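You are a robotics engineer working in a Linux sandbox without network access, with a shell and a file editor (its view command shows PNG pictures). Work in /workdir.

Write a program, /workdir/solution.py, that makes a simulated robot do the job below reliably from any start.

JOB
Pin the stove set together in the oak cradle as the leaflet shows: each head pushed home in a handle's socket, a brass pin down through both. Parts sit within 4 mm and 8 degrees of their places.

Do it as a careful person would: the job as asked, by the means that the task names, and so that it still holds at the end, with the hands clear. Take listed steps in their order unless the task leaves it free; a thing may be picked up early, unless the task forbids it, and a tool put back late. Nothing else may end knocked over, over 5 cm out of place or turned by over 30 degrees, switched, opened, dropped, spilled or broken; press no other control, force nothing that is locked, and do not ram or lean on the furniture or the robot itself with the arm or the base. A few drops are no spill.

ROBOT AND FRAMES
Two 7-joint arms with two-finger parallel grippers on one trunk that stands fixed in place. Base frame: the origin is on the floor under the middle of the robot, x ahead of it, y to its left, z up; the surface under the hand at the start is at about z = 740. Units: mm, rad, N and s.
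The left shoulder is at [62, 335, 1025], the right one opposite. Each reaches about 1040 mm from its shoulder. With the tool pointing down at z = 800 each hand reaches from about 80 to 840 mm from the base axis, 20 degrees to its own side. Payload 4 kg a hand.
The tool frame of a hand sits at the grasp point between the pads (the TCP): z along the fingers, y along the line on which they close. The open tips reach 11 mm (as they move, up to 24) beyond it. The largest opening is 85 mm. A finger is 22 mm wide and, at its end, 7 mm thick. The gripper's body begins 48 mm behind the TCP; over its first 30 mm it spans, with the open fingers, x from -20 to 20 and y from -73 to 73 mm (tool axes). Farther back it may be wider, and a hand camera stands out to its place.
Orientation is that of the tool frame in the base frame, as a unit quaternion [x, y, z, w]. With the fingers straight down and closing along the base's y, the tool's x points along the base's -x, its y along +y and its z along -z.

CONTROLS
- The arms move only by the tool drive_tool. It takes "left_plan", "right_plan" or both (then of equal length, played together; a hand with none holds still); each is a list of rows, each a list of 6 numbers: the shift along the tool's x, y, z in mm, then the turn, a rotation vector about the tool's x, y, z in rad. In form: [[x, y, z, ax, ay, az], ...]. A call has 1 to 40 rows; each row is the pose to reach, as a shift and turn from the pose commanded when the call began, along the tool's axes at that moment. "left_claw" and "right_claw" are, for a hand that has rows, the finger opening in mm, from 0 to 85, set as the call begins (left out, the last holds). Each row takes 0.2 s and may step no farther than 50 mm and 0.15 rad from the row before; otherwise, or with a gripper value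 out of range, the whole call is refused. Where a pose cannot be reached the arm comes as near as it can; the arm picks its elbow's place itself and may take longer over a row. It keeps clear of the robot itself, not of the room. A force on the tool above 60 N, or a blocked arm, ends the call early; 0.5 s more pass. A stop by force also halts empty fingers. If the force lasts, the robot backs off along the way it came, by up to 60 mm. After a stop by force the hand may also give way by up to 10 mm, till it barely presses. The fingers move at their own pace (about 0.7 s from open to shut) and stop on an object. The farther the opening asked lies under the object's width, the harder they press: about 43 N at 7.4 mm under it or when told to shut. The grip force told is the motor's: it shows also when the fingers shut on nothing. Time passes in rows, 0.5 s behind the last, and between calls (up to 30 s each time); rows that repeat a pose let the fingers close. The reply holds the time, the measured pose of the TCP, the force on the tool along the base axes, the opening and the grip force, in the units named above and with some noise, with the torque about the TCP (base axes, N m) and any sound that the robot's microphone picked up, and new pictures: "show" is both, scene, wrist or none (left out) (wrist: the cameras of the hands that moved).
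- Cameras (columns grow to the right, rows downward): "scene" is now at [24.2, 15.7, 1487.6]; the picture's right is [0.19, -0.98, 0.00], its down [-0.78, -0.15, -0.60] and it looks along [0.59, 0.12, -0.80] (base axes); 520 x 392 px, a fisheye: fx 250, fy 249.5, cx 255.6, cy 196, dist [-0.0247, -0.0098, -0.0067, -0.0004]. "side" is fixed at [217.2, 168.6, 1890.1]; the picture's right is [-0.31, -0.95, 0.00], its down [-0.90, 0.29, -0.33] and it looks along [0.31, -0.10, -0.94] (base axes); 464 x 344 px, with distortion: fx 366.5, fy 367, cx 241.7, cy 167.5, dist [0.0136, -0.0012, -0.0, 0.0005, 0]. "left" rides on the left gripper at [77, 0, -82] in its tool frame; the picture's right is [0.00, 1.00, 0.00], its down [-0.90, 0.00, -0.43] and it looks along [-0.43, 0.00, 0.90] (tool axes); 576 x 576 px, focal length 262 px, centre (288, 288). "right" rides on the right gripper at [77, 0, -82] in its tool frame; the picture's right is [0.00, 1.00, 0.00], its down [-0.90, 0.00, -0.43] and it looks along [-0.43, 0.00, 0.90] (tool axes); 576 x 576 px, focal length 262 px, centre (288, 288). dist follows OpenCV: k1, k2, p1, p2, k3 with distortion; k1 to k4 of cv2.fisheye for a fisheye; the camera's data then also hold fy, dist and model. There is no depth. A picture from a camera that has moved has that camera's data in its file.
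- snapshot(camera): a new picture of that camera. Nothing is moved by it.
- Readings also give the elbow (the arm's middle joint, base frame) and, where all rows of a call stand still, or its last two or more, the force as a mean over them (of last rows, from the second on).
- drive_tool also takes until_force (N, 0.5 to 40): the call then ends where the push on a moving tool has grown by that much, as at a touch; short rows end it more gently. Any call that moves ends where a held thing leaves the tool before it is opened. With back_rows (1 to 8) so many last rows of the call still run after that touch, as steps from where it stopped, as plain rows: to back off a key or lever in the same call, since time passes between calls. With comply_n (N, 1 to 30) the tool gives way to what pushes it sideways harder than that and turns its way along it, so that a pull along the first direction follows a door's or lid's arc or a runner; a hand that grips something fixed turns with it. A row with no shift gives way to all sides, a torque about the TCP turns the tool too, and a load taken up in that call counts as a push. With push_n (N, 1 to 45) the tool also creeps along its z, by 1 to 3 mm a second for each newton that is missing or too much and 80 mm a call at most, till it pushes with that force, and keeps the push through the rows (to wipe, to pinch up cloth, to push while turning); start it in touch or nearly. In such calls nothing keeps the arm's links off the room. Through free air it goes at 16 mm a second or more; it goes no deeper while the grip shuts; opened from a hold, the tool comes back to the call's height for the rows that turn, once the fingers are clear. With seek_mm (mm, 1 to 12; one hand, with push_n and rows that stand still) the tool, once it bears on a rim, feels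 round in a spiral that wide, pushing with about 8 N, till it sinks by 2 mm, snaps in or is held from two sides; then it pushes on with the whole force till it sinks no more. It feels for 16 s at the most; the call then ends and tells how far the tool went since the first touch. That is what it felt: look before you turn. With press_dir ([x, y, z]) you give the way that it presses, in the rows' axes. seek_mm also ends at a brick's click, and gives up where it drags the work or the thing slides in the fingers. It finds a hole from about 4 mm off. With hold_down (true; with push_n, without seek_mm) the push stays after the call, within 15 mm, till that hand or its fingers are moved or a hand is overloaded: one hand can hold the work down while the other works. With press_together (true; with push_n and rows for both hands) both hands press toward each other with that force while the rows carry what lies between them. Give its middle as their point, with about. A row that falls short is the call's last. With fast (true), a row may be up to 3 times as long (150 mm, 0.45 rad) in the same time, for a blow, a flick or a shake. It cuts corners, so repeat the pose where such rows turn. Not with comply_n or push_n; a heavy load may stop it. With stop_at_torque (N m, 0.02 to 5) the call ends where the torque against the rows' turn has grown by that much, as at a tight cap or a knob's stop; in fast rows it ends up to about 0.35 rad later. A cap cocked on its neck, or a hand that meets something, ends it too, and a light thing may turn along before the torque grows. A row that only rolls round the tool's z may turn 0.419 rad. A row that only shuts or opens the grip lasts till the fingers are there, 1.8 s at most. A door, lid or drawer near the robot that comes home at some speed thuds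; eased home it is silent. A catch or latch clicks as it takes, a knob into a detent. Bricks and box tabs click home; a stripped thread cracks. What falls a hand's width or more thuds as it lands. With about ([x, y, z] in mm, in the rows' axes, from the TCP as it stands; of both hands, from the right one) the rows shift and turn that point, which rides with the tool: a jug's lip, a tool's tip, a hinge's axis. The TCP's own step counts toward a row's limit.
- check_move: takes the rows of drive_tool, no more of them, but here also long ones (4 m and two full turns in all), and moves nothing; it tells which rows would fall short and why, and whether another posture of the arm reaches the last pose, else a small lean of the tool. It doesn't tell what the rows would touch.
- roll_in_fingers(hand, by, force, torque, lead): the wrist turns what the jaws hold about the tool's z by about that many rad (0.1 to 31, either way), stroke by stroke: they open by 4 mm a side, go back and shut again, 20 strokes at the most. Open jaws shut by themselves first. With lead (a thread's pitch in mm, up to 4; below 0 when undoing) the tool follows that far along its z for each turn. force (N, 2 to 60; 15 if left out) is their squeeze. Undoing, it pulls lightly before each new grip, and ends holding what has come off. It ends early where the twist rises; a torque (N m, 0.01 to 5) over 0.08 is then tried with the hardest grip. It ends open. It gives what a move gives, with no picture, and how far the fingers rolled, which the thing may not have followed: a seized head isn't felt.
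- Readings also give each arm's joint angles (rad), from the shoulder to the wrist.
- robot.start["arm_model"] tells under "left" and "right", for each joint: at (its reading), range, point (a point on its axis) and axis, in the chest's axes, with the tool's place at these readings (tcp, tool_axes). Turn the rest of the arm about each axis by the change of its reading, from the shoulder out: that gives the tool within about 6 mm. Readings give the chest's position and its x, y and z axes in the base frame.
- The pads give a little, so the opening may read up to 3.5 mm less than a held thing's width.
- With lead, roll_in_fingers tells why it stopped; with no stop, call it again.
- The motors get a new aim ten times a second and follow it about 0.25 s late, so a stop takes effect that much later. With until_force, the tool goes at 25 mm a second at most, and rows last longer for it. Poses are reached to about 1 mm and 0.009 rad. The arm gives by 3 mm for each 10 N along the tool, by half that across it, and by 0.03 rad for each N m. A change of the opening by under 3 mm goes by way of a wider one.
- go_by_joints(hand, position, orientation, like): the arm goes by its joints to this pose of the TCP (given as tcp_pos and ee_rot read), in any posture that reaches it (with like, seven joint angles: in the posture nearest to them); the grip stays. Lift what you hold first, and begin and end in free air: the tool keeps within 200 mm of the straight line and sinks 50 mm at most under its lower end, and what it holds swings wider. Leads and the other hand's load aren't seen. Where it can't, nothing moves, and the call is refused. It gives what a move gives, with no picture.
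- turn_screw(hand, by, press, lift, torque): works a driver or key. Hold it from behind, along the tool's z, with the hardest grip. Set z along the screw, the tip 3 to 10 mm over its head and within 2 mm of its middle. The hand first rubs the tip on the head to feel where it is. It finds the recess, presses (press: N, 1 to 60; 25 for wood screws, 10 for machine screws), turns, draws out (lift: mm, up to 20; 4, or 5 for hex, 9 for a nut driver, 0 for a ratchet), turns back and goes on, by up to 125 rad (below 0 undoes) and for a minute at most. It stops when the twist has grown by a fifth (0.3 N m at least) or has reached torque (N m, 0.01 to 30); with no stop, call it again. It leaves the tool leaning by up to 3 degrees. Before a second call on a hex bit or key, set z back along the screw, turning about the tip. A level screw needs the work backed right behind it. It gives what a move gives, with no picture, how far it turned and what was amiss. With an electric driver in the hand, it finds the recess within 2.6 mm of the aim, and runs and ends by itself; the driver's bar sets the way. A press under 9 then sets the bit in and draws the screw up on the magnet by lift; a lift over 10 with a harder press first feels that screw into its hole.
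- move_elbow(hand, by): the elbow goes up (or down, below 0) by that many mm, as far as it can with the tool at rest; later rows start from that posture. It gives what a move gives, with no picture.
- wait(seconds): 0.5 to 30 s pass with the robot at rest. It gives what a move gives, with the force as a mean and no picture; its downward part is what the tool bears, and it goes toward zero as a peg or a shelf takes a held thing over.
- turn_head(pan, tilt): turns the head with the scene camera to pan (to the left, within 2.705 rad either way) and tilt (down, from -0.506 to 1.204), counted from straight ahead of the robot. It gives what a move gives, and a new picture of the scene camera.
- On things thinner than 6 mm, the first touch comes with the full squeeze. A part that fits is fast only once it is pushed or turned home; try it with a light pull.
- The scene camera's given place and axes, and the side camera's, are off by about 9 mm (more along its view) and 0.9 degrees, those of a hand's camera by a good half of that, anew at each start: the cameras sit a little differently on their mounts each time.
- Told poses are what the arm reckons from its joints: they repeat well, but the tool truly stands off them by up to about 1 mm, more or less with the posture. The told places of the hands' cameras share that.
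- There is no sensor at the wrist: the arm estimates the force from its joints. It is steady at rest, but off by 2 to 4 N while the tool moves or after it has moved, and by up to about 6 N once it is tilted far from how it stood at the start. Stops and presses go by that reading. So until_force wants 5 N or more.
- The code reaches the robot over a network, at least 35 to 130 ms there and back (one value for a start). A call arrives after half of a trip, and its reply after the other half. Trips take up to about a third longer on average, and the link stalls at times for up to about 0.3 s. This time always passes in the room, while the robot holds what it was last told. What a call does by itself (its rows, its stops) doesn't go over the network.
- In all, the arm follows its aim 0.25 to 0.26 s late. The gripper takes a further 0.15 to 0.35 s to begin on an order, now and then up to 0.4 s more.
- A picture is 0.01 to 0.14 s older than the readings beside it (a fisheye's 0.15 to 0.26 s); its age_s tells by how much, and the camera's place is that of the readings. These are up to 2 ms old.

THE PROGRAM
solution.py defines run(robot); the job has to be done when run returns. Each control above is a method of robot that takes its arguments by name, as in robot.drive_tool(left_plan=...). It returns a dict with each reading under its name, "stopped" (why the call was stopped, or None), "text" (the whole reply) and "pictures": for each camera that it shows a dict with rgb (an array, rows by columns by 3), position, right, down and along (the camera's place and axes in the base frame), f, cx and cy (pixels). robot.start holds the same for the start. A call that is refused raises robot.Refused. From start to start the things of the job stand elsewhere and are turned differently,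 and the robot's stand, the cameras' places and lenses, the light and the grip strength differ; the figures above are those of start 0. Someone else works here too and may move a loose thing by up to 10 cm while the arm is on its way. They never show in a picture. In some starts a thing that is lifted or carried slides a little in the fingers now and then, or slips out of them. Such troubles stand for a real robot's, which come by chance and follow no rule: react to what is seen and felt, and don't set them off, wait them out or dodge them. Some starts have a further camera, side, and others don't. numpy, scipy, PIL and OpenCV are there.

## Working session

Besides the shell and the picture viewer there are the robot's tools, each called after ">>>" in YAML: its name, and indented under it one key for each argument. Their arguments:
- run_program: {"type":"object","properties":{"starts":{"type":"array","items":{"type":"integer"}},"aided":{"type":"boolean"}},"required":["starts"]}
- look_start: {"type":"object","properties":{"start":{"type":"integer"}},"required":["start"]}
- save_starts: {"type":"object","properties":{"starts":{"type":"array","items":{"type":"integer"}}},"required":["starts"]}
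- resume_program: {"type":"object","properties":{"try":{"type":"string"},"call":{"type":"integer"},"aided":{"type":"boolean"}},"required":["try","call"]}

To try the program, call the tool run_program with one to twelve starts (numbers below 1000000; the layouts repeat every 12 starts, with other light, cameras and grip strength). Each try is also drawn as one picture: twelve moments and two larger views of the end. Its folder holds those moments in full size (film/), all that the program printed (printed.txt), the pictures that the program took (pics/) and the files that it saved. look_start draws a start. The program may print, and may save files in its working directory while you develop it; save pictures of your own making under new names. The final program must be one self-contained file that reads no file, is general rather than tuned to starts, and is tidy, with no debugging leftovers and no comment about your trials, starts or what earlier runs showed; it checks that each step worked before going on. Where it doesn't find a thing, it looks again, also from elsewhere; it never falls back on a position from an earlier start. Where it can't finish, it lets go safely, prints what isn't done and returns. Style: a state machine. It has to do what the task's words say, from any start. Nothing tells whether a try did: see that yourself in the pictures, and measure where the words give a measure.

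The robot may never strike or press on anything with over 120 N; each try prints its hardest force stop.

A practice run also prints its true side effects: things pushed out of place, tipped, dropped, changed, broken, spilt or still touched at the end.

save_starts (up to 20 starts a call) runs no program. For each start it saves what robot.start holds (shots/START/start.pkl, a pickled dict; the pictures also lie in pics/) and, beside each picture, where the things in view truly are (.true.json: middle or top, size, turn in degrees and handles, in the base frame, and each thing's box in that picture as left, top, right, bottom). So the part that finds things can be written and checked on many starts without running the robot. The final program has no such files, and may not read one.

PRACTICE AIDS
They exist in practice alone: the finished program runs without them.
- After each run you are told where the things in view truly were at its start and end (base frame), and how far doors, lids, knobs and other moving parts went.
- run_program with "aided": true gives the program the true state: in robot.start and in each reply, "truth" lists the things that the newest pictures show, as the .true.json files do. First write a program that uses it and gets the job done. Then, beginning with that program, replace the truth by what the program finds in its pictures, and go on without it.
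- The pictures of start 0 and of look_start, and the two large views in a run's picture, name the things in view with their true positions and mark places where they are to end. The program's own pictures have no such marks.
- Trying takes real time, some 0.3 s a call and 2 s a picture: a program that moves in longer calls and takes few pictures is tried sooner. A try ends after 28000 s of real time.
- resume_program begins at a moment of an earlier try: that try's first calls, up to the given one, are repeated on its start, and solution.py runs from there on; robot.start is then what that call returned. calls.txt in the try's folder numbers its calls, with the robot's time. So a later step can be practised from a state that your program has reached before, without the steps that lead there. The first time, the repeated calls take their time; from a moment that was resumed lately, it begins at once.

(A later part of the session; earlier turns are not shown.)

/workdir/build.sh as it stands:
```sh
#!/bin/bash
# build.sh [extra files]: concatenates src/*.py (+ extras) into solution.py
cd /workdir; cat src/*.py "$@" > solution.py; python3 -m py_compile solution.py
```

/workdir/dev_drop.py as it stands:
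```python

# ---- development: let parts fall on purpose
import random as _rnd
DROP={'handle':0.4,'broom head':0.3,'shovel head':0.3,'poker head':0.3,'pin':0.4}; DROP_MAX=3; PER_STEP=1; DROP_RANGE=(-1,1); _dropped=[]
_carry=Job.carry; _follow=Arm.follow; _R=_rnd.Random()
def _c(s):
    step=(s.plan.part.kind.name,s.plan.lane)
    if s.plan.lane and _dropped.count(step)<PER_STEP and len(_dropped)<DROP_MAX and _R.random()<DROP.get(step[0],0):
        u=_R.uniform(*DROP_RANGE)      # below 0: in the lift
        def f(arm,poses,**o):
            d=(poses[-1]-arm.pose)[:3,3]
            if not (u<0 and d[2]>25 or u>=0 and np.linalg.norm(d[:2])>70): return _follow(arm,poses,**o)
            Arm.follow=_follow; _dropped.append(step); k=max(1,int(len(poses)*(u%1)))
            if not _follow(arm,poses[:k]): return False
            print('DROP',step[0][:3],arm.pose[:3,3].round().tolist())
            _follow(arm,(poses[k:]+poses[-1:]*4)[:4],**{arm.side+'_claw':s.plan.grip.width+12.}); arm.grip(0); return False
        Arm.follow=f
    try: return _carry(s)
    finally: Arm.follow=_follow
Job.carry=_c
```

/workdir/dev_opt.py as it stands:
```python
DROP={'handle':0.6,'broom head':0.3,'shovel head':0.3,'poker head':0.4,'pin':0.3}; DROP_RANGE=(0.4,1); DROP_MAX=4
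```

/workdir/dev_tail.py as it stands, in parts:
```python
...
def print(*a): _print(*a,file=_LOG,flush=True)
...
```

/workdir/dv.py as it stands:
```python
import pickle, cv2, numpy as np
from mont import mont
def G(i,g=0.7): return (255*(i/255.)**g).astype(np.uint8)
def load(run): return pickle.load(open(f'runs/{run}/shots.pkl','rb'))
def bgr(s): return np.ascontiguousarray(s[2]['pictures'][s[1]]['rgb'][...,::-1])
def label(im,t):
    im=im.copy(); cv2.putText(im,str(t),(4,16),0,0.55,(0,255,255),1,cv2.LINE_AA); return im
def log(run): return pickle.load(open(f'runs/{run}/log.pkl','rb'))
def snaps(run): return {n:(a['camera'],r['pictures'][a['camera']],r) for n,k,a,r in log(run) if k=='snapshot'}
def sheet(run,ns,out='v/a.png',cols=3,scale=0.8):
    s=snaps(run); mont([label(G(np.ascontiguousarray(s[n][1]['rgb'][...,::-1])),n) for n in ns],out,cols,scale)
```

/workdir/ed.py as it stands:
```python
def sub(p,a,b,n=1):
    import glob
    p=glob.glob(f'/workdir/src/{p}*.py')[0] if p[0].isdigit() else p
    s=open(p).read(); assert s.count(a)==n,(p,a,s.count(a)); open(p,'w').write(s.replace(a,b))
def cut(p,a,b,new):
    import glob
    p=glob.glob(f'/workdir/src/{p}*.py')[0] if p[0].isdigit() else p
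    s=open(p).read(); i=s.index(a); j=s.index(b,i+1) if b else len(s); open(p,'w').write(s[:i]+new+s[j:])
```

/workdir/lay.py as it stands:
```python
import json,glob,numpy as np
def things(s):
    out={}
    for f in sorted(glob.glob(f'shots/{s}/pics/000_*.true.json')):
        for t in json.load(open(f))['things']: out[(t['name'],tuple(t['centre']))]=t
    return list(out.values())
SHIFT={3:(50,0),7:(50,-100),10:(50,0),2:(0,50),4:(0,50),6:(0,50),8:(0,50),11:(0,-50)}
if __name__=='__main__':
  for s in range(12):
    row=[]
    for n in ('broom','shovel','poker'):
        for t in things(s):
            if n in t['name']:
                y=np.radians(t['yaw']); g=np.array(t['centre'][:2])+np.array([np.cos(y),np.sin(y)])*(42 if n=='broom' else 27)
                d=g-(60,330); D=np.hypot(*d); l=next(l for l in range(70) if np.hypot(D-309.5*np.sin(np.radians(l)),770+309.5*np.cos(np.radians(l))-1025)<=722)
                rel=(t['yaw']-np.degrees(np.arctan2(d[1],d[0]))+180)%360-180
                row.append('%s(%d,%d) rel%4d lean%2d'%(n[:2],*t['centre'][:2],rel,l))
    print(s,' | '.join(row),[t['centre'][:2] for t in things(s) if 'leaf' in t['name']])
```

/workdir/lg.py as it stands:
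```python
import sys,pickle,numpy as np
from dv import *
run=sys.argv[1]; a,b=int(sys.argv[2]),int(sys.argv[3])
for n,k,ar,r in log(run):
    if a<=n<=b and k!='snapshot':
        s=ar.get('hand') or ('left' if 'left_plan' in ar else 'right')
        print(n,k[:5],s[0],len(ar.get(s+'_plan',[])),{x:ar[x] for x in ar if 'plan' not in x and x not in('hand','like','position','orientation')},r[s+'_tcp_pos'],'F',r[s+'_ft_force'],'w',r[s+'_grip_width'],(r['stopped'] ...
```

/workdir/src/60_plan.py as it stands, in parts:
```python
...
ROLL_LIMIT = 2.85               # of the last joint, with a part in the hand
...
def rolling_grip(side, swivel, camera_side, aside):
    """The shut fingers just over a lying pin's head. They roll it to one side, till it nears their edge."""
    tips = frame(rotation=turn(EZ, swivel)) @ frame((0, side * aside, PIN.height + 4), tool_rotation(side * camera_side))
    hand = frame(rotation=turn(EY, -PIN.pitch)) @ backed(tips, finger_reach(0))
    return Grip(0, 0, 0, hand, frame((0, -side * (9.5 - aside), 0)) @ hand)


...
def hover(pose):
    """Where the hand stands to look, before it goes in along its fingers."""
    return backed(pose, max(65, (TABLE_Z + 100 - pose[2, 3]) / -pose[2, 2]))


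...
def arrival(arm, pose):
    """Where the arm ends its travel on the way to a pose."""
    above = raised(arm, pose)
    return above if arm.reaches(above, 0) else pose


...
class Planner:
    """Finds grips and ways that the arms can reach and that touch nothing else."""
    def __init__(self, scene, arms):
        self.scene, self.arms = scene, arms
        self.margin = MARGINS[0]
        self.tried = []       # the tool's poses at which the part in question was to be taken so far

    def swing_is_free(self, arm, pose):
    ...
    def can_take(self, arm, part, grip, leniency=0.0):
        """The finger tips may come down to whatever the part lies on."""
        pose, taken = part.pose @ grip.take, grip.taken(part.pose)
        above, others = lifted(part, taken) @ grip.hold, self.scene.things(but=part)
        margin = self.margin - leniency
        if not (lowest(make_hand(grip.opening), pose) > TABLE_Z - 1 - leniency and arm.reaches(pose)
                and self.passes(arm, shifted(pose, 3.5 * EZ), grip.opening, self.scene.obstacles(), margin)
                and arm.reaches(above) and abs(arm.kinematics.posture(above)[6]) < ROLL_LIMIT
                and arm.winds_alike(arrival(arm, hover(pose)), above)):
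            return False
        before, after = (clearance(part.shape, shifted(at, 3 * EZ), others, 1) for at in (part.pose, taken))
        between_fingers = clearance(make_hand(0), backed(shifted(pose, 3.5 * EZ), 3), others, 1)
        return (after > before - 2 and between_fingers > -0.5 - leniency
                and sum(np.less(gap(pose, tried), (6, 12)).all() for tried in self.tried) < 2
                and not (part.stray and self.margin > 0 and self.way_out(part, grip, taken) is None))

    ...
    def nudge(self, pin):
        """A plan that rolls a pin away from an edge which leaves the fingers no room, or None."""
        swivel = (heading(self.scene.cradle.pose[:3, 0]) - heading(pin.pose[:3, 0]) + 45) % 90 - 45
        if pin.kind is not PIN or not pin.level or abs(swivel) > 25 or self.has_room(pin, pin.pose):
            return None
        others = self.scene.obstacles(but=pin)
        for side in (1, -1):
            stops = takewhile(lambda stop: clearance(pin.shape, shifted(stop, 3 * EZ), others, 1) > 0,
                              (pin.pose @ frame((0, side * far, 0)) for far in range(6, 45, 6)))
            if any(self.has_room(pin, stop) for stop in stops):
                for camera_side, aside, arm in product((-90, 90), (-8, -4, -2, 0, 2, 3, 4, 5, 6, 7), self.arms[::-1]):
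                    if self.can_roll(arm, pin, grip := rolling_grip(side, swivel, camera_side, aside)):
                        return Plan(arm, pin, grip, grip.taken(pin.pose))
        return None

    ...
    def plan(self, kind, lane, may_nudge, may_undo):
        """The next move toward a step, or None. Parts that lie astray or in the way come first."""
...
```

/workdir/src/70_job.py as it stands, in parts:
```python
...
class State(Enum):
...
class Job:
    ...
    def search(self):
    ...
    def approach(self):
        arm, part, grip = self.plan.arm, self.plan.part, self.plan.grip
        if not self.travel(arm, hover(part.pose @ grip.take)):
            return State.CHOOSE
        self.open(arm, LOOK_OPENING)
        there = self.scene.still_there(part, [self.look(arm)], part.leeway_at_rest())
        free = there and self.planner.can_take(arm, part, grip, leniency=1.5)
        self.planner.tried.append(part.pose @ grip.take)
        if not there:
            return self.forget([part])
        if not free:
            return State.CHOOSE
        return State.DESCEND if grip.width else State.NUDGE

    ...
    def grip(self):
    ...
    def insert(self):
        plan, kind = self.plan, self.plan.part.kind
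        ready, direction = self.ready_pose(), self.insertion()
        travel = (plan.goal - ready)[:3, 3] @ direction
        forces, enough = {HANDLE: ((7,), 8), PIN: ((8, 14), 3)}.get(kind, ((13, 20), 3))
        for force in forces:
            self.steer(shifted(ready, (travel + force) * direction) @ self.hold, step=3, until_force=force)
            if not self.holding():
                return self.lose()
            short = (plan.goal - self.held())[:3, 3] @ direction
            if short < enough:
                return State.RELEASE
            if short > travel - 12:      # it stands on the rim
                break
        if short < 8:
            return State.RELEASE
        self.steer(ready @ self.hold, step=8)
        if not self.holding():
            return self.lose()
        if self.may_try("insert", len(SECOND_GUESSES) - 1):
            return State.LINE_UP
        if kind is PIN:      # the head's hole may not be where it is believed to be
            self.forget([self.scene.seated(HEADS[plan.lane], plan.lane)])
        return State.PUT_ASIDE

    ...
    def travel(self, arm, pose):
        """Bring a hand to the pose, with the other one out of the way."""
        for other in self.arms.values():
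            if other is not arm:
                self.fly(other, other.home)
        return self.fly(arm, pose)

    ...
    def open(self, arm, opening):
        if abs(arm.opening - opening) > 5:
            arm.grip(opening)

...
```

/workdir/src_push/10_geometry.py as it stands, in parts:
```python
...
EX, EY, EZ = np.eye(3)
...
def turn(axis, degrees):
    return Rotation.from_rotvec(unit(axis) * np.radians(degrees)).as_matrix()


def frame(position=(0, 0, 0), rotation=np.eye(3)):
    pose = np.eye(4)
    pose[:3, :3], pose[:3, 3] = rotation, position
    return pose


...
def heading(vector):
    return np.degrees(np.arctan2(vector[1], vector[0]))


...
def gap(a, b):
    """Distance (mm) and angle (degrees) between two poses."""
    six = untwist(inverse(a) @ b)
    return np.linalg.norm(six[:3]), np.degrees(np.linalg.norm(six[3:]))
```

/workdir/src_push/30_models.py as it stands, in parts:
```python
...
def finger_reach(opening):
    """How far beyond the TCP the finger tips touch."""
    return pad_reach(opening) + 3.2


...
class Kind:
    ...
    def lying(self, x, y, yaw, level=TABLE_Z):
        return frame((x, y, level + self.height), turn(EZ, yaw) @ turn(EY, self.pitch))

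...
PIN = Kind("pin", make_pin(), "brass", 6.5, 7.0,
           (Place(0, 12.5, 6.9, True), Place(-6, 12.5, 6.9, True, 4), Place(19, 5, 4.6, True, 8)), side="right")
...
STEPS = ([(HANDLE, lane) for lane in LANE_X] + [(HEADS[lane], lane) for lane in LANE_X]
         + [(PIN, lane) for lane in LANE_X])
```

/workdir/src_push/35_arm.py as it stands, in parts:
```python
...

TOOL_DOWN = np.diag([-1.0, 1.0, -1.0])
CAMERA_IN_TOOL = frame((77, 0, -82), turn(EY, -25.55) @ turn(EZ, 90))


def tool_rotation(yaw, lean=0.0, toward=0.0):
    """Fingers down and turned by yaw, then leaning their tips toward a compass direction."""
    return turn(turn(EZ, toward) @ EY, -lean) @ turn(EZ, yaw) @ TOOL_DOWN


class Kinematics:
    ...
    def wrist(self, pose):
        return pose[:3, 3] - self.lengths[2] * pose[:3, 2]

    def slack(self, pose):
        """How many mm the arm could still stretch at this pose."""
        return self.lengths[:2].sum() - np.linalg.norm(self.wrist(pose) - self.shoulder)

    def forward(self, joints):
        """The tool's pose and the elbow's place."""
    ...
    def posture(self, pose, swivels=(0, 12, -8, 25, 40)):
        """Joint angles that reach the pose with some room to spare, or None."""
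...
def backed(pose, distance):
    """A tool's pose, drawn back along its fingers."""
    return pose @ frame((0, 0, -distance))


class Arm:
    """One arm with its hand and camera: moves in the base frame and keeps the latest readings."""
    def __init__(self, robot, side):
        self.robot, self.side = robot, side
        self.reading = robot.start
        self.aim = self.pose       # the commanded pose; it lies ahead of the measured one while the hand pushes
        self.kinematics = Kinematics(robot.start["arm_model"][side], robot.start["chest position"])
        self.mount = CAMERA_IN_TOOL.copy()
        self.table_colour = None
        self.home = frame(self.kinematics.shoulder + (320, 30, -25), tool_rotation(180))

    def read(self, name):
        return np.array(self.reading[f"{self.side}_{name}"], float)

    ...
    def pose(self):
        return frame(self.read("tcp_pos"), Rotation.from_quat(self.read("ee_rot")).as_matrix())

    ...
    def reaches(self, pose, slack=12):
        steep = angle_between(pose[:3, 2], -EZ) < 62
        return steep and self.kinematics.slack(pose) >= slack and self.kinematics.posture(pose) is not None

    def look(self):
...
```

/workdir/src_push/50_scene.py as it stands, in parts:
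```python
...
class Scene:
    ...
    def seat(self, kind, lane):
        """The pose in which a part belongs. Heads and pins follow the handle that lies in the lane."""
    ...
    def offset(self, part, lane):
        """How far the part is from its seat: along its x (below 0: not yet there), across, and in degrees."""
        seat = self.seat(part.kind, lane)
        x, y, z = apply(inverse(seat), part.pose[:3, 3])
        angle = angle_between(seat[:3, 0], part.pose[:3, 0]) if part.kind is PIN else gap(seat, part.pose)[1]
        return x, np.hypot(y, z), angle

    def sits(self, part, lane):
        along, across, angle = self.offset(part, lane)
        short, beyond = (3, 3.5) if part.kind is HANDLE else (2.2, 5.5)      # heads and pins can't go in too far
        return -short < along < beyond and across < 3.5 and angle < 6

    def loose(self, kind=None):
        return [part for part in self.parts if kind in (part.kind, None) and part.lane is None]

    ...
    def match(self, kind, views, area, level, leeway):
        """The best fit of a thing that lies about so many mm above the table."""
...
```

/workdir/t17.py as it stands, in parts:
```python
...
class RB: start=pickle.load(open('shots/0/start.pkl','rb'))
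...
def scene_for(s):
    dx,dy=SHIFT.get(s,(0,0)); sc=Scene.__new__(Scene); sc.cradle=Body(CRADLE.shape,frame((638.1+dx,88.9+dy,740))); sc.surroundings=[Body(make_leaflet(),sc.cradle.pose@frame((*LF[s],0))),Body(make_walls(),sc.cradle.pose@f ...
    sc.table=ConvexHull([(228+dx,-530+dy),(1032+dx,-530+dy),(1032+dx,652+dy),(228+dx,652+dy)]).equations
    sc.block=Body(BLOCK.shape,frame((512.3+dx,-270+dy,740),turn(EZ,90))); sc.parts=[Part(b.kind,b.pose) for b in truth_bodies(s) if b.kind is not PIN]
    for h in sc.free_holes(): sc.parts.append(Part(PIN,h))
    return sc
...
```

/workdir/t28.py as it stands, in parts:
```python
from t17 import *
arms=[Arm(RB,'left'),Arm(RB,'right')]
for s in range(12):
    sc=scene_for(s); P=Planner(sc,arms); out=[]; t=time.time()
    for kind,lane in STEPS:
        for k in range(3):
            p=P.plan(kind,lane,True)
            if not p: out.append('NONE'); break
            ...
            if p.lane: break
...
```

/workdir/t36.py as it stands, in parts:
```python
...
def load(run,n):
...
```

```bash
cd /workdir && d=runs/036_start92; grep -E "fit#.* v(2[01]|11[0-9]|109|122) " $d/dev.txt | cut -c1-120; python3 lg.py 036_start92 109 121 | cut -c1-150; python3 - <<'EOF'
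import glob,re
out=[]
for f in sorted(glob.glob('/workdir/runs/0[12]*/dev.txt')):
    L=[l for l in open(f) if 'fit#' not in l]
    if any('DROP' in l for l in L): tag='sab'
    else: tag='nat'
    c=[re.search(r'survey>CHOOSE \[([-\d.]+), ([-\d.]+)',l) for l in L]; c=[m for m in c if m]
    if not c: continue
    cx,cy=float(c[0][1]),float(c[0][2])
    for i,l in enumerate(L):
        if "the pin isn't" in l:
            n=next((x for x in L[i:] if re.search(r'APPROACH . pin.*at \[[-\d.]+, [-\d.]+, 7[456]',x)),None)
            m=n and re.search(r'at \[([-\d.]+), ([-\d.]+), ([-\d.]+)\]\[([-\d.]+)',n)
            out.append('%s %s %s'%(f.split('/')[3][:3]+f.split('/')[3][9:],tag,m and (round(float(m[1])-cx),round(float(m[2])-cy),round(float(m[3])),round(float(m[4])))))
print('; '.join(out))
EOF
```

```text
     fit#12 pin v21 0.93/46 [0.5,7.7,-0.0,-0.0,-0.0,1.0]
     fit#40 pin v109 0.85/73 [1.0,-0.1,0.2,0.0,-1.1,-0.6]
     fit#41 han v109 0.83/170 [-1.0,-1.3,0.4,0.4,0.0,-0.1]
     fit#42 pin v111 0.85/72 [0.2,-0.1,0.7,-0.0,-4.8,-0.1]
     fit#43 han v111 0.83/164 [-1.0,-1.8,0.3,0.4,0.0,-0.2]
     fit#44 pin v113 0.88/80 [0.5,0.1,-0.8,-0.0,-2.4,0.2]
     fit#45 han v113 0.84/153 [-0.6,-0.7,0.9,0.5,0.1,0.1]
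     fit#46 pin v115 0.91/78 [-0.6,-0.1,-1.6,0.0,1.6,-0.1]
     fit#47 han v115 0.81/153 [-0.5,-1.0,0.5,0.5,0.2,0.2]
     fit#48 han v122 0.79/148 [-1.6,-1.1,0.4,0.2,0.1,0.1]
     fit#49 pin v122 0.73/56 [-2.1,1.0,0.5,0.0,0.0,-0.3]
110 drive r 6 {'until_force': 10} [540.4, 137.8, 870.2] F [-0.8, -3.2, 0.1] w 12.8 
112 drive r 2 {'until_force': 10} [539.5, 138.8, 869.1] F [1.6, -2.5, 0.4] w 12.8 
114 drive r 2 {'until_force': 10} [537.8, 138.4, 868.3] F [1.6, -1.0, -0.7] w 12.8 
116 drive r 2 {'until_force': 10} [536.6, 138.5, 869.1] F [0.5, -2.9, -0.3] w 12.8 
117 drive r 20 {'until_force': 8} [537.5, 138.6, 855.4] F [0.8, -3.5, 0.9] w 12.8 stopped in row 9 (right hand): the force on the tool changed by as m
118 drive r 18 {'until_force': 14} [536.0, 138.3, 822.6] F [2.5, -3.9, 14.0] w 12.8 
119 drive r 3 {'right_claw': 22.0} [534.2, 137.6, 822.0] F [3.0, -2.5, 0.1] w 21.6 
120 drive r 8 {} [491.4, 138.2, 870.9] F [1.5, -4.2, -1.0] w 21.6 
121 drive r 3 {'right_claw': 70.0} [491.6, 138.1, 870.7] F [2.1, -3.6, -0.5] w 70.4 
0121 nat (-59, -425, 748, -43); 0136 nat None; 0139 nat None; 01411 sab (-65, -253, 747, -135); 01411 sab (-65, -253, 747, -135); 0142 sab (-134, -112, 747, -73); 0142 sab (-130, -110, 747, -71); 0142 sab (-127, -110, 747, -73); 0142 sab (-120, -105, 747, -90); 0142 sab (-122, -105, 747, -88); 0142 sab (-126, -102, 747, -84); 0142 sab (-120, -106, 747, -86); 0142 sab (-125, -106, 747, -82); 0142 sab (-119, -105, 747, -90); 0142 sab (-123, -105, 747, -86); 0142 sab (-126, -101, 747, -86); 0142 sab (-120, -106, 747, -86); 0142 sab (-120, -105, 747, -88); 0142 sab (-121, -104, 747, -86); 0142 sab (-120, -102, 747, -90); 0142 sab None; 0143 sab (-48, -132, 758, -113); 0143 sab (-145, -169, 746, -77); 0147 sab (39, -13, 761, -142); 0147 sab None; 02211 sab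 None; 0222 sab (-24, -168, 757, -90); 02435 nat (-100, -236, 748, -118); 02435 nat (-107, -232, 748, -111); 02435 nat (-176, -202, 747, 97); 02524 nat (65, -112, 759, -170); 02750 nat (91, -37, 758, -128); 02750 nat (91, -37, 758, -128); 02862 nat (-24, -60, 760, -107); 02862 nat (-30, -32, 760, -91); 02871 nat None
```

```bash
cd /workdir && cat > /tmp/edit6.py <<'EOF'
from ed import *
sub('60','''and arm.reaches(above) and abs(arm.kinematics.posture(above)[6]) < ROLL_LIMIT
''','''and arm.reaches(above) and (abs(arm.kinematics.posture(above)[6]) < ROLL_LIMIT or not grip.width)
''')
sub('70','''            if short > travel - 12:      # it stands on the rim''','''            if short > travel - (17 if kind is PIN else 12):      # it stands on the rim''')
EOF
PYTHONPATH=. python3 /tmp/edit6.py; grep -v "fit#" runs/014_start2/dev.txt | grep -n -E "APPROACH . pin|DROP|Not done" | cut -c1-150 | head -14; python3 -c "
import pickle; S,st=pickle.load(open('runs/014_start2/scenes.pkl','rb')); print(sorted(S)); k=sorted(S)[-1]; print(len(S[k]),len(S[k][2]),list(st)[:3])"
```

```text
22:DROP bro [773.0, 360.0, 854.0]
35:DROP sho [645.0, 313.0, 853.0]
57:#233-232 choose>APPROACH r pin->broom c2.9 p61 r0 sw60 o30 at [513.0, -265.2, 790.8][166.7, 88.6, 76.7] cpu3
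63:#260-259 choose>APPROACH r pin->shovel c1.5 p75 r0 sw90 o30 at [511.9, -219.7, 790.2][177.0, 88.6, 87.0] cpu6
69:#284-283 choose>APPROACH r pin->poker c0.0 p90 r0 sw90 o30 at [511.7, -176.6, 790.2][172.2, 88.6, 82.3] cpu3
71:DROP pin [528.0, -62.0, 889.0]
75:#309-308 choose>APPROACH r pin->[460.0, 20.0, 746.5][-90.0, 7.0, 0.0] c0.0 p15 r0 sw22 o39 at [502.9, 25.8, 747.0][-73.1, 6.6, -0.4] cpu2
81:#330-329 choose>APPROACH r pin->[460.0, 20.0, 746.5][-90.0, 7.0, 0.0] c0.0 p15 r0 sw22 o39 at [507.1, 28.1, 747.0][-71.1, 6.5, -0.1] cpu2
85:#350-349 choose>APPROACH r pin->[460.0, 20.0, 746.5][-90.0, 7.0, 0.0] c0.0 p0 r0 sw36 o49 at [509.7, 28.5, 747.0][-73.2, 6.6, -0.4] cpu2
95:#388-387 choose>APPROACH r pin->[460.0, 20.0, 746.5][-90.0, 7.0, 0.0] c0.0 p15 r0 sw22 o39 at [517.4, 32.8, 747.0][-90.0, 6.6, -0.0] cpu1
99:#408-407 choose>APPROACH r pin->[460.0, 20.0, 746.5][-90.0, 7.0, 0.0] c0.0 p0 r0 sw22 o39 at [514.8, 32.9, 747.2][-88.4, 6.5, 0.2] cpu1
103:#432-431 choose>APPROACH r pin->[460.0, 20.0, 746.5][-90.0, 7.0, 0.0] c0.0 p15 r0 sw22 o39 at [510.6, 35.6, 747.1][-84.2, 6.6, -0.5] cpu1
107:#454-453 choose>APPROACH r pin->[460.0, 20.0, 746.5][-90.0, 7.0, 0.0] c0.0 p15 r0 sw22 o39 at [517.3, 32.3, 746.9][-85.8, 6.6, 0.5] cpu1
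111:#474-473 choose>APPROACH r pin->[460.0, 20.0, 746.5][-90.0, 7.0, 0.0] c0.0 p0 r0 sw22 o39 at [511.9, 32.1, 747.2][-81.9, 6.4, -0.2] cpu1Traceback (most recent call last):
  File "<string>", line 2, in <module>
    import pickle; S,st=pickle.load(open('runs/014_start2/scenes.pkl','rb')); print(sorted(S)); k=sorted(S)[-1]; print(len(S[k]),len(S[k][2]),list(st)[:3])
                                    ~~~~^^^^^^^^^^^^^^^^^^^^^^^^^^^^^^^^^^^
FileNotFoundError: [Errno 2] No such file or directory: 'runs/014_start2/scenes.pkl'
```

```bash
cd /workdir && head -6 dev_resume.py > dev_start.py && tail -2 dev_start.py | cut -c1-100 && ./build.sh dev_tail.py dev_start.py
```

```text
def _linit(s,r): _li(s,r); s.start={**r.start,**_START}
Logged.__init__=_linit
```

>>> resume_program:
  try: "014_start2"
  call: 387

```text
start 2: the program ran to its end; ended at 1325 s after 171 calls; force stops 0; side effects: none; picture: runs/037_start2/film.png
truly, at the start (base frame, mm): socket handle middle [656.0, -124.0, 751.0], turned 5.0 degrees; poker head middle [471.0, 400.0, 749.0], turned -106.0 degrees; brass pin middle [512.0, -176.0, 770.0], turned -90.0 degrees; socket handle middle [742.0, -235.0, 751.0], turned 1.0 degrees; shovel head middle [644.0, 421.0, 752.0], turned -69.0 degrees; brass pin middle [512.0, -219.0, 771.0], turned -90.0 degrees; socket handle middle [648.0, -346.0, 751.0], turned -1.0 degrees; stove broom head middle [803.0, 520.0, 752.0], turned -87.0 degrees; brass pin middle [513.0, -264.0, 771.0], turned -90.0 degrees
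truly, at the end (base frame, mm): socket handle middle [742.0, 43.0, 786.0], turned -90.0 degrees; poker head middle [567.0, 214.0, 785.0], turned -90.0 degrees; brass pin middle [410.0, -47.0, 745.0], turned 13.0 degrees; socket handle middle [555.0, 43.0, 786.0], turned -90.0 degrees; shovel head middle [638.0, 211.0, 785.0], turned -90.0 degrees; brass pin middle [639.0, 138.0, 788.0], turned -90.0 degrees; socket handle middle [638.0, 43.0, 786.0], turned -90.0 degrees; stove broom head middle [741.0, 213.0, 785.0], turned -90.0 degrees; brass pin middle [742.0, 138.0, 788.0], turned -61.0 degrees
['Not done: pin in the poker lane\n'] calls 171
```

```bash
cd /workdir && d=$(ls -d runs/037*); echo $d; grep -v "fit#" $d/dev.txt | grep -v "sits in" | cut -c1-160 | head -40
```

```text
runs/037_start2
#1-25 survey>CHOOSE [637.0, 138.2, 740.6][0.0, 0.0, -0.0] 0.75 ['[3.7,1.6,3.3,-0.2,0.0,-0.2]', '[-1.4,-6.6,5.8,-0.1,-0.0,-0.4]'] parts 8 cpu61
#26-25 choose>SEARCH  cpu0
#26-36 search>CHOOSE missing ['pin'] cpu19
#37-36 choose>SEARCH  cpu0
#37-48 search>CHOOSE missing ['pin'] cpu15
#49-48 choose>SEARCH  cpu0
#49-60 search>CHOOSE missing [] cpu10
#61-60 choose>APPROACH l broom head->broom c4.0 w26 p0 r15 sw0 o44 at [736.9, 133.3, 788.7][-91.2, -0.2, -0.8] cpu5
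#61-64 approach>DESCEND  cpu0
#69-69 grip>INSERT w28.8 cpu0
#70-70 insert>RELEASE [1.2,0.3,0.2,-0.2,2.2,0.5] F[-2.0, 13.0, 5.0] cpu0
#74-74 check>CHOOSE [-0.2, 0.8, 0.5] cpu0
#75-74 choose>APPROACH r pin->[513.6, 32.8, 747.8][-90.7, 6.6, -0.1] c0.0 w0 p7 r0 sw0 o0 at [517.1, 32.7, 747.8][-90.7, 6.6, -0.1] cpu4
#88-87 choose>APPROACH r pin->[506.0, 33.2, 748.0][-91.2, 6.4, -0.1] c0.0 w0 p7 r0 sw0 o0 at [513.5, 33.0, 748.0][-91.2, 6.4, -0.1] cpu1
#97-96 choose>APPROACH r pin->[492.0, 32.8, 747.9][-91.0, 6.2, -0.1] c0.0 w0 p7 r0 sw0 o0 at [505.5, 32.5, 747.9][-91.0, 6.2, -0.1] cpu1
#106-105 choose>APPROACH r pin->[410.0, -30.0, 746.5][-90.0, 7.0, 0.0] c0.0 w12 p0 r0 sw0 o30 at [491.3, 32.6, 747.9][-90.9, 6.0, -0.1] cpu3
#106-109 approach>DESCEND  cpu1
#114-114 grip>CARRY w12.8 cpu0
#115-116 carry>SET_DOWN  cpu0
#117-119 set_down>RELEASE [-0.1,0.2,1.0,0.1,0.2,0.1] F[1.0, -1.0, 0.0] cpu0
#124-123 choose>APPROACH r pin->poker c6.5 w12 p55 r0 sw5 o30 at [410.0, -29.7, 746.8][-89.9, 7.2, 0.0] cpu2
   REFUSED 126 go_by_joints it found no way there; nothing moved
#127-126 choose>APPROACH r pin->poker c6.5 w12 p55 r0 sw5 o30 at [410.0, -29.7, 746.8][-89.9, 7.2, 0.0] cpu2
   REFUSED 127 go_by_joints it found no way there; nothing moved
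   REFUSED 129 go_by_joints it found no way there; nothing moved
#130-129 choose>APPROACH r pin->poker c6.5 w12 p55 r0 sw5 o30 at [410.0, -29.7, 746.8][-89.9, 7.2, 0.0] cpu2
   REFUSED 130 go_by_joints it found no way there; nothing moved
   REFUSED 132 go_by_joints it found no way there; nothing moved
#133-132 choose>APPROACH r pin->poker c6.5 w12 p55 r0 sw5 o30 at [410.0, -29.7, 746.8][-89.9, 7.2, 0.0] cpu2
   REFUSED 133 go_by_joints it found no way there; nothing moved
   REFUSED 135 go_by_joints it found no way there; nothing moved
#136-135 choose>APPROACH r pin->poker c6.5 w12 p55 r0 sw5 o30 at [410.0, -29.7, 746.8][-89.9, 7.2, 0.0] cpu2
   REFUSED 136 go_by_joints it found no way there; nothing moved
   REFUSED 138 go_by_joints it found no way there; nothing moved
#139-138 choose>APPROACH r pin->poker c6.5 w12 p55 r0 sw5 o30 at [410.0, -29.7, 746.8][-89.9, 7.2, 0.0] cpu2
   REFUSED 139 go_by_joints it found no way there; nothing moved
   REFUSED 141 go_by_joints it found no way there; nothing moved
#142-141 choose>APPROACH r pin->poker c6.5 w12 p55 r0 sw5 o30 at [410.0, -29.7, 746.8][-89.9, 7.2, 0.0] cpu2
   REFUSED 142 go_by_joints it found no way there; nothing moved
   REFUSED 144 go_by_joints it found no way there; nothing moved
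```

```bash
cd /workdir && python3 - <<'EOF'
import re,glob
print(open('runs/037_start2/calls.txt').read().split('\n')[510:516])
for f in sorted(glob.glob('runs/0[123]*/dev.txt')):
    n=sum('REFUSED' in l for l in open(f))
    if n: print(f.split('/')[1],n,end='; ')
EOF
sed -n 12,72p src/35_arm.py
```

```text
['511 1268.9 s drive_tool', '512 1275.5 s go_by_joints', '513 1278.7 s go_by_joints', '514 1282.0 s go_by_joints', '515 1285.3 s go_by_joints', '516 1288.6 s go_by_joints']
014_start1 1; 037_start2 31; class Kinematics:
    """The arm as shoulder, elbow and wrist, with the elbow kept high."""

    def __init__(self, model, chest):
        points, axes = np.array(model["point"], float), unit(model["axis"])
        tcp, tool = np.array(model["tcp"], float), np.array(model["tool_axes"], float).T
        for j, angle in enumerate(model["at"]):
            back = Rotation.from_rotvec(-axes[j] * angle).as_matrix()
            points[j + 1:] = (points[j + 1:] - points[j]) @ back.T + points[j]
            axes[j + 1:] = axes[j + 1:] @ back.T
            tcp, tool = back @ (tcp - points[j]) + points[j], back @ tool
        self.signs = np.sign(axes.sum(axis=1))
        self.tool = tool
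        self.shoulder = np.r_[points[0, :2], points[1, 2]] + chest
        self.lengths = np.diff([points[1, 2], points[3, 2], points[5, 2], tcp[2]])
        self.limits = np.array(model["range"], float)
        self.inward = -np.sign(self.shoulder[1])

    def wrist(self, pose):
        return pose[:3, 3] - self.lengths[2] * pose[:3, 2]

    def slack(self, pose):
        """How many mm the arm could still stretch at this pose."""
        return self.lengths[:2].sum() - np.linalg.norm(self.wrist(pose) - self.shoulder)

    def forward(self, joints):
        """The tool's pose and the elbow's place."""
        rotation, places = np.eye(3), [self.shoulder]
        for j, angle in enumerate(np.degrees(joints) * self.signs):
            rotation = rotation @ turn(EY if j % 2 else EZ, angle)
            if j % 2:
                places.append(places[-1] + self.lengths[j // 2] * rotation[:, 2])
        return frame(places[3], rotation @ self.tool), places[1]

    def posture(self, pose, swivels=(0, 12, -8, 25, 40)):
        """Joint angles that reach the pose with some room to spare, or None."""
        upper, fore = self.lengths[:2]
        line = self.wrist(pose) - self.shoulder
        span = np.linalg.norm(line)
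        if not abs(upper - fore) + 100 < span < upper + fore - 6:
            return None
        ahead = line / span
        along = (upper ** 2 - fore ** 2 + span ** 2) / (2 * span)
        up = unit(EZ - ahead[2] * ahead)
        for swivel in np.radians(swivels):
            side = np.cos(swivel) * up + np.sin(swivel) * self.inward * np.cross(up, ahead)
            elbow = along * ahead + np.sqrt(upper ** 2 - along ** 2) * side
            rotation, angles = np.eye(3), []
            for limb in (elbow / upper, (line - elbow) / fore, pose[:3, 2]):
                local = limb @ rotation
                a, b = np.arctan2(local[1], local[0]), np.arccos(np.clip(local[2], -1, 1))
                ca, sa, cb, sb = np.cos(a), np.sin(a), np.cos(b), np.sin(b)
                rotation = rotation @ [[ca * cb, -sa, ca * sb], [sa * cb, ca, sa * sb], [-sb, 0, cb]]
                angles += [a, b]
            rest = rotation.T @ pose[:3, :3] @ self.tool.T
            joints = np.r_[angles, np.arctan2(rest[1, 0], rest[0, 0])] * self.signs
            room = np.minimum(joints - self.limits[:, 0], self.limits[:, 1] - joints)
            if room.min() > 0.08 and joints[5] > 0.3 and abs(joints[4]) < 1.7:
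                return joints
        return None
```

```bash
cd /workdir && cat > t46.py <<'EOF'
from t17 import *
arms=[Arm(RB,'left'),Arm(RB,'right')]
sc=scene_for(2); P=Planner(sc,arms)
for kind,lane in STEPS[:-1]:
    q=sc.loose(kind)[0]; q.pose=sc.seat(kind,lane); q.lane=lane
pin=sc.loose(PIN)[0]; pin.pose=PIN.lying(410,-29.7,-90)
p=P.plan(PIN,'poker',True,True); T=arrival(p.arm,hover(pin.pose@p.grip.take)); K=p.arm.kinematics; j=K.posture(T)
print(T[:3,3].round(),T[:3,2].round(2),'wrist',K.wrist(T).round(),'elbow',K.forward(j)[1].round(),'joints',j.round(2),K.shoulder,K.lengths); print(K.limits.round(2).tolist())
# envelope of the wrist/elbow in all accepted go_by_joints and drive calls
import glob
W={'left':[],'right':[]}
for f in sorted(glob.glob('runs/02[89]*/log.pkl'))+sorted(glob.glob('runs/03[267]*/log.pkl')):
    for n,k,a,r in pickle.load(open(f,'rb')):
        if k=='go_by_joints':
            s=a['hand']; T=frame(a['position'],Rotation.from_quat(a['orientation']).as_matrix()); W[s].append(np.r_[K.wrist(T),r[s+'_elbow'],r[s+'_joint angles']])
for s in W:
    A=np.array(W[s]); print(s,len(A)); print(' min',A.min(0).round(2).tolist()); print(' max',A.max(0).round(2).tolist())
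    i=np.argsort(A[:,0])[:4]; print(A[i,:6].round().tolist())
EOF
python3 t46.py; grep -B2 -A2 REFUSED runs/014_start1/dev.txt | grep -v fit# | cut -c1-160
```

```text
[403.  63. 840.] [ 0.05 -0.74 -0.67] wrist [ 387.  293. 1046.] elbow [ 209.   49. 1132.] joints [ 1.2   1.31  0.45  0.59  0.09  1.95 -2.53] [  60.  -329.9 1024.9] [420.73897442 314.34825896 309.50019397]
[[-3.05, 3.05], [-2.2, 2.2], [-3.05, 3.05], [0.03, 2.53], [-3.05, 3.05], [-2.04, 2.04], [-3.05, 3.05]]
left 346
 min [364.85, -99.63, 1106.64, 94.8, 106.8, 1192.1, -0.37, 0.08, -0.1, 0.4, -0.8, 0.32, -2.33]
 max [758.17, 560.88, 1384.51, 444.9, 467.0, 1444.4, 0.69, 1.16, 0.09, 2.16, 0.68, 1.79, 2.44]
[[365.0, 250.0, 1199.0, 160.0, 305.0, 1433.0], [365.0, 250.0, 1199.0, 161.0, 304.0, 1432.0], [374.0, 419.0, 1199.0, 165.0, 366.0, 1431.0], [379.0, 420.0, 1199.0, 169.0, 369.0, 1429.0]]
right 607
 min [194.06, -490.13, 1046.55, 94.9, -408.9, 1146.0, -0.39, 0.08, -0.08, 0.39, -1.27, 0.38, -2.82]
 max [758.93, 361.64, 1384.51, 445.1, 57.9, 1444.2, 1.38, 1.28, 0.1, 2.16, 1.0, 1.94, 2.8]
[[194.0, 362.0, 1097.0, 141.0, 58.0, 1165.0], [348.0, -169.0, 1161.0, 195.0, -264.0, 1418.0], [348.0, -170.0, 1162.0, 195.0, -266.0, 1418.0], [352.0, -170.0, 1163.0, 196.0, -268.0, 1418.0]]
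   SOUND 84 heard: thud
DROP han [645.0, -138.0, 855.0]
   REFUSED 85 drive_tool row 1 steps farther than a row can; nothing moved
Traceback (most recent call last):
  File "solution.py", line 1740, in run
```

```bash
cd /workdir && cat > /tmp/edit7.py <<'EOF'
from ed import *
sub('35','''        self.home = frame(self.kinematics.shoulder + (320, 30, -25), tool_rotation(180))
''','''        self.home = frame(self.kinematics.shoulder + PARKING, tool_rotation(180))
        self.other_hand = self.kinematics.shoulder * (1, -1, 1) + PARKING
''')
sub('35','''        return steep and self.kinematics.slack(pose) >= slack and self.kinematics.posture(pose) is not None
''','''        apart = np.linalg.norm((self.kinematics.wrist(pose) - self.other_hand)[:2]) > 170
        return steep and apart and self.kinematics.slack(pose) >= slack and self.kinematics.posture(pose) is not None
''')
sub('35','''TOOL_DOWN = np.diag([-1.0, 1.0, -1.0])
''','''TOOL_DOWN = np.diag([-1.0, 1.0, -1.0])
PARKING = (320, 30, -25)      # where an idle hand waits, from its shoulder
''')
sub('60','''        self.tried = []       # the tool's poses at which the part in question was to be taken so far
''','''        self.tried = []       # the tool's poses at which a part was to be taken, each with what counts as near it
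''')
sub('60','''sum(np.less(gap(pose, tried), (6, 12)).all() for tried in self.tried) < 2''','''sum(np.less(gap(pose, tried), near).all() for tried, near in self.tried) < 2''')
sub('70','''        if not self.travel(arm, hover(part.pose @ grip.take)):
            return State.CHOOSE
''','''        if not self.travel(arm, hover(part.pose @ grip.take)):
            self.planner.tried.append((part.pose @ grip.take, (50, 30)))
            return State.CHOOSE
''')
sub('70','''        self.planner.tried.append(part.pose @ grip.take)
''','''        self.planner.tried.append((part.pose @ grip.take, (6, 12)))
''')
EOF
PYTHONPATH=. python3 /tmp/edit7.py && sed -i "s/P.plan(kind,lane,True)/P.plan(kind,lane,True,True)/" t28.py && ./build.sh dev_tail.py dev_start.py; awk 'length>120{print FILENAME": "FNR}' src/*.py
```

```text
src/60_plan.py: 81
```

>>> resume_program:
  try: "014_start2"
  call: 387

```text
start 2: the program ran to its end; ended at 1346 s after 159 calls; force stops 0; side effects: none; picture: runs/038_start2/film.png
truly, at the start (base frame, mm): socket handle middle [656.0, -124.0, 751.0], turned 5.0 degrees; poker head middle [471.0, 400.0, 749.0], turned -106.0 degrees; brass pin middle [512.0, -176.0, 770.0], turned -90.0 degrees; socket handle middle [742.0, -235.0, 751.0], turned 1.0 degrees; shovel head middle [644.0, 421.0, 752.0], turned -69.0 degrees; brass pin middle [512.0, -219.0, 771.0], turned -90.0 degrees; socket handle middle [648.0, -346.0, 751.0], turned -1.0 degrees; stove broom head middle [803.0, 520.0, 752.0], turned -87.0 degrees; brass pin middle [513.0, -264.0, 771.0], turned -90.0 degrees
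truly, at the end (base frame, mm): socket handle middle [742.0, 43.0, 786.0], turned -90.0 degrees; poker head middle [567.0, 214.0, 785.0], turned -90.0 degrees; brass pin middle [555.0, 138.0, 788.0], turned -27.0 degrees; socket handle middle [555.0, 43.0, 786.0], turned -90.0 degrees; shovel head middle [638.0, 211.0, 785.0], turned -90.0 degrees; brass pin middle [639.0, 138.0, 788.0], turned -90.0 degrees; socket handle middle [638.0, 43.0, 786.0], turned -90.0 degrees; stove broom head middle [741.0, 213.0, 785.0], turned -90.0 degrees; brass pin middle [742.0, 138.0, 788.0], turned -61.0 degrees
['The stove set is pinned together.\n'] calls 159
```

```bash
cd /workdir && d=$(ls -d runs/038*); echo $d; grep -v "fit#" $d/dev.txt | grep -v "sits in" | cut -c1-150 | tail -n +8 | grep -v -E "approach>DESCEND|grip>CARRY|carry>SET" | head -30;  grep -E "fit#.* bro" $d/dev.txt | head -12 | cut -c1-100; grep -h -B8 "looked for again" runs/029_start73/dev.txt | grep -E "bro|again" | cut -c1-100
```

```text
runs/038_start2
#61-60 choose>APPROACH l broom head->broom c3.5 w26 p-5 r10 sw0 o44 at [737.0, 134.2, 788.2][-91.3, 0.1, -1.6] cpu6
#69-69 grip>INSERT w28.4 cpu0
#70-70 insert>RELEASE [2.2,-0.0,0.3,-0.0,2.3,0.4] F[-4.0, 14.0, 3.0] cpu0
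#74-74 check>CHOOSE [0.5, 0.7, 1.1] cpu0
#75-74 choose>APPROACH r pin->[513.5, 32.9, 747.7][-90.3, 6.6, -0.0] c0.0 w0 p7 r0 sw0 o0 at [517.0, 32.9, 747.7][-90.3, 6.6, -0.0] cpu4
#88-87 choose>APPROACH r pin->[506.3, 33.1, 747.8][-90.8, 6.4, -0.1] c0.0 w0 p7 r0 sw0 o0 at [513.8, 33.0, 747.8][-90.8, 6.4, -0.1] cpu1
#97-96 choose>APPROACH r pin->[491.9, 33.0, 748.1][-90.3, 5.9, -0.0] c0.0 w0 p7 r0 sw0 o0 at [505.4, 32.9, 748.1][-90.3, 5.9, -0.0] cpu1
#106-105 choose>APPROACH r pin->[410.0, 20.0, 746.5][-45.0, 7.0, 0.0] c0.0 w12 p0 r0 sw0 o30 at [491.4, 32.8, 747.8][-90.5, 4.9, -0.1] cpu3
#117-119 set_down>RELEASE [-0.8,-0.2,1.9,-0.1,0.0,0.1] F[0.0, -1.0, 0.0] cpu0
#124-123 choose>APPROACH r pin->poker c5.5 w12 p55 r0 sw0 o30 at [409.3, 20.7, 746.5][-44.7, 7.1, 0.0] cpu2
#140-147 line_up>INSERT hold [0.7,0.1,-0.1,0.0,0.2,0.7] drift [-1.0,0.6,-0.1,0.1,-0.5,0.1] cpu3
#148-148 insert>RELEASE [6.9,0.7,1.1,-0.0,0.0,-0.1] F[2.0, -0.0, -0.0] cpu0
#152-152 check>CHOOSE [-0.1, 0.8, 0.2] cpu0
#153-152 choose>INSPECT  cpu0
#153-158 inspect>CHOOSE [2.4,0.6,1.7] [-0.3,0.9,0.3] [-0.6,0.2,0.2] [-0.9,0.7,0.2] [-0.9,0.3,0.2] [1.3,0.1,1.1] [-0.2,0.7,0.6] [-0.2,0.3,0.2] [-0.6,0.
#159-158 choose>FINISH  cpu0
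The stove set is pinned together.
calls 159 time [1345.8]
     fit#1 bro v2 0.39/728 [8.4,6.9,-0.1,1.1,-0.1,-1.8] x5
     fit#2 bro v2 0.63/844 [2.6,-2.3,-0.4,0.1,0.2,-0.5] x5
     fit#3 bro v2 0.50/795 [-4.0,-4.2,7.3,2.8,4.8,-0.5] x5
     fit#4 bro v2 0.63/774 [3.0,2.6,0.2,-3.4,1.2,1.2] x5
     fit#5 bro v2 0.57/844 [-3.7,-9.4,22.7,4.6,-1.0,-2.2] x5
     fit#6 bro v2 0.68/824 [1.7,-3.3,1.5,-6.2,1.1,-1.1] x5
     fit#7 bro v2 0.56/856 [-1.1,3.3,7.0,5.1,-3.3,1.3] x5
     fit#8 bro v2 0.66/859 [1.6,-3.4,2.9,-6.7,-0.4,-1.2] x5
     fit#42 bro v27 0.78/453 [-0.4,0.1,0.3,-0.7,0.1,0.0] x5
     fit#62 bro v39 0.78/453 [-0.3,0.1,0.2,-1.3,0.4,0.1] x5
     fit#81 bro v51 0.85/401 [-0.8,0.5,0.5,0.9,-0.4,0.1] x5
     fit#93 bro v64 0.88/121 [-3.4,2.5,0.4,1.2,-1.0,0.7]
     fit#113 bro v258 0.80/115 [0.2,0.5,0.1,-0.5,-0.1,0.1] x2
the broom head in the broom lane has to be looked for again
the pin in the broom lane has to be looked for again
```

```bash
cd /workdir && python3 - <<'EOF'
import re,glob,numpy as np,pickle
from collections import defaultdict
D=defaultdict(list)
for f in sorted(glob.glob('runs/02[5789]*/dev.txt'))+glob.glob('runs/031*/dev.txt'):
    S,_=pickle.load(open(f.replace('dev.txt','scenes.pkl'),'rb'))
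    for l in open(f):
        m=re.match(r'#\d+-(\d+) inspect>CHOOSE (.*) cpu',l)
        if m and int(m[1]) in S:
            v=[eval(x) for x in m[2].split()]; P=[(n,ln) for n,p,ln in S[int(m[1])][4] if ln]
            if len(P)==len(v):
                for k,x in zip(P,v): D[k+(len(v)>6,)].append(x)
for k in sorted(D):
    A=np.array(D[k]); print(k,len(A),'along %.1f±%.1f [%.1f,%.1f] across max %.1f angle max %.1f'%(A[:,0].mean(),A[:,0].std(),A[:,0].min(),A[:,0].max(),A[:,1].max(),A[:,2].max()))
EOF
grep -l "looked for again" runs/02[5789]*/dev.txt runs/030*/printed.txt; grep -A12 "looked for again" runs/029_start73/dev.txt | cut -c1-130 | head -8; grep -B7 "broom head in the broom lane has" runs/029_start73/dev.txt | cut -c1-120
```

```text
('broom head', 'broom', False) 46 along 0.4±1.1 [-2.2,4.5] across max 1.1 angle max 5.9
('broom head', 'broom', True) 44 along 2.0±0.9 [-0.0,4.0] across max 1.9 angle max 5.4
('handle', 'broom', False) 46 along -0.8±0.1 [-1.0,-0.6] across max 1.1 angle max 1.0
('handle', 'broom', True) 46 along -0.5±0.2 [-0.8,0.4] across max 1.4 angle max 0.8
('handle', 'poker', False) 46 along -0.9±0.1 [-1.1,-0.6] across max 0.7 angle max 0.6
('handle', 'poker', True) 46 along -0.7±0.1 [-0.9,-0.3] across max 0.8 angle max 0.5
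('handle', 'shovel', False) 46 along -0.9±0.1 [-1.1,-0.7] across max 1.0 angle max 0.8
('handle', 'shovel', True) 46 along -0.8±0.1 [-1.1,-0.4] across max 1.1 angle max 0.7
('pin', 'broom', True) 44 along -0.4±0.3 [-1.1,0.4] across max 1.3 angle max 0.7
('pin', 'poker', True) 46 along -0.5±0.3 [-1.4,0.3] across max 1.1 angle max 1.0
('pin', 'shovel', True) 46 along -0.5±0.3 [-1.1,0.1] across max 1.1 angle max 1.1
('poker head', 'poker', False) 46 along 1.0±0.3 [0.4,1.9] across max 1.4 angle max 2.0
('poker head', 'poker', True) 46 along 1.8±0.5 [-0.8,2.6] across max 1.3 angle max 3.1
('shovel head', 'shovel', False) 46 along 0.7±0.2 [0.4,1.2] across max 1.9 angle max 2.3
('shovel head', 'shovel', True) 46 along 0.9±0.4 [0.4,2.8] across max 2.1 angle max 2.4
runs/027_start49/dev.txt
runs/029_start73/dev.txt
runs/030_start84/printed.txt
the broom head in the broom lane has to be looked for again
the pin in the broom lane has to be looked for again
     fit#114 han v258 0.90/198 [-0.2,-0.1,-0.0,-0.4,0.0,0.0] x2
     fit#115 sho v258 0.95/263 [-0.1,0.2,-0.3,0.3,0.3,0.1] x2
     fit#116 pin v258 0.99/86 [0.3,-0.0,0.2,0.0,-0.1,0.0] x2
     fit#117 han v258 0.88/234 [-0.7,0.1,0.1,-0.1,0.1,-0.1] x2
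     fit#118 pok v258 0.91/313 [0.9,0.5,-0.1,0.6,0.1,0.1] x2
     fit#119 pin v258 0.98/86 [-0.1,-0.0,0.1,-0.0,-0.1,0.0] x2
     fit#110 han v255 0.87/163 [-0.2,-0.7,0.1,0.3,-0.0,-0.0]
     fit#111 pin v255 0.98/42 [-0.2,-0.2,0.4,-0.0,0.1,0.0]
#255-255 check>CHOOSE [-0.3, 0.5, 0.2] cpu0
the pin sits in the poker lane
#256-255 choose>INSPECT  cpu0
     fit#112 han v258 0.85/173 [0.3,-0.3,0.1,0.0,0.1,-0.3] x2
     fit#113 bro v258 0.80/115 [0.2,0.5,0.1,-0.5,-0.1,0.1] x2
the broom head in the broom lane has to be looked for again
```

```bash
cd /workdir && cat > /tmp/edit8.py <<'EOF'
from ed import *
sub('50','''    def sits(self, part, lane):
        along, across, angle = self.offset(part, lane)
''','''    def sits(self, part, lane):
        """A part that has been seen to sit gets a little more play, so that one poor fit doesn't unseat it."""
        along, across, angle = np.divide(self.offset(part, lane), 1.3 if part.lane else 1)
''')
sub('60','''    tips = frame(rotation=turn(EZ, swivel)) @ frame((0, side * aside, PIN.height + 4), tool_rotation(side * camera_side))
    hand = frame(rotation=turn(EY, -PIN.pitch)) @ backed(tips, finger_reach(0))
''','''    tips = frame((0, side * aside, PIN.height + 4), tool_rotation(side * camera_side))
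    hand = frame(rotation=turn(EY, -PIN.pitch) @ turn(EZ, swivel)) @ backed(tips, finger_reach(0))
''')
sub('60','''        swivel = (heading(self.scene.cradle.pose[:3, 0]) - heading(pin.pose[:3, 0]) + 45) % 90 - 45
''','''        square = heading(self.scene.cradle.pose[:3, 0])      # the block's edges run like the cradle's
        swivel = (square - heading(pin.pose[:3, 0]) + 45) % 90 - 45
''')
EOF
PYTHONPATH=. python3 /tmp/edit8.py; awk 'length>120{print FILENAME": "FNR}' src/*.py; diff -r src_v6 src | grep -c '^>'; OMP_NUM_THREADS=1 timeout 570 python3 t28.py
```

```text
84
0 r3 r0 r0 l2 l0 l0 r2 r1 r0 35s
1 r3 r0 r0 l*0 l1 l0 l0 r2 r1 r0 33s
2 r4 r0 r0 l2 l0 l0 r3 r2 r0 36s
3 r8 r1 r0 l4 l*0 l0 l0 r3 r2 r0 37s
4 r4 r0 r0 l2 l0 l0 r3 r2 r0 38s
5 r3 r0 r0 l1 l0 l0 r2 r1 r0 46s
6 r4 r0 r0 l2 l0 l0 r3 r2 r0 50s
7 r4 r0 r0 l*0 l4 l*0 l0 l0 r2 r1 r0 52s
8 r6 r0 r0 l*0 l1 l0 l0 r3 r2 r0 42s
9 r3 r0 r0 l*0 l7 l0 l0 r2 r1 r0 39s
10 r5 r1 r0 l*0 l2 l0 l0 r3 r2 r0 43s
11 r4 r0 r0 l6 l0 l0 r2 r0 r0 44s
```

```bash
cd /workdir && rm -rf src_v7 && cp -r src src_v7 && printf "\nDROP={'pin':1.0}; DROP_MAX=3; DROP_RANGE=(-1,0.8)\n" > dev_opt.py && ./build.sh dev_tail.py dev_drop.py dev_opt.py
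```

```text
(no output)
```

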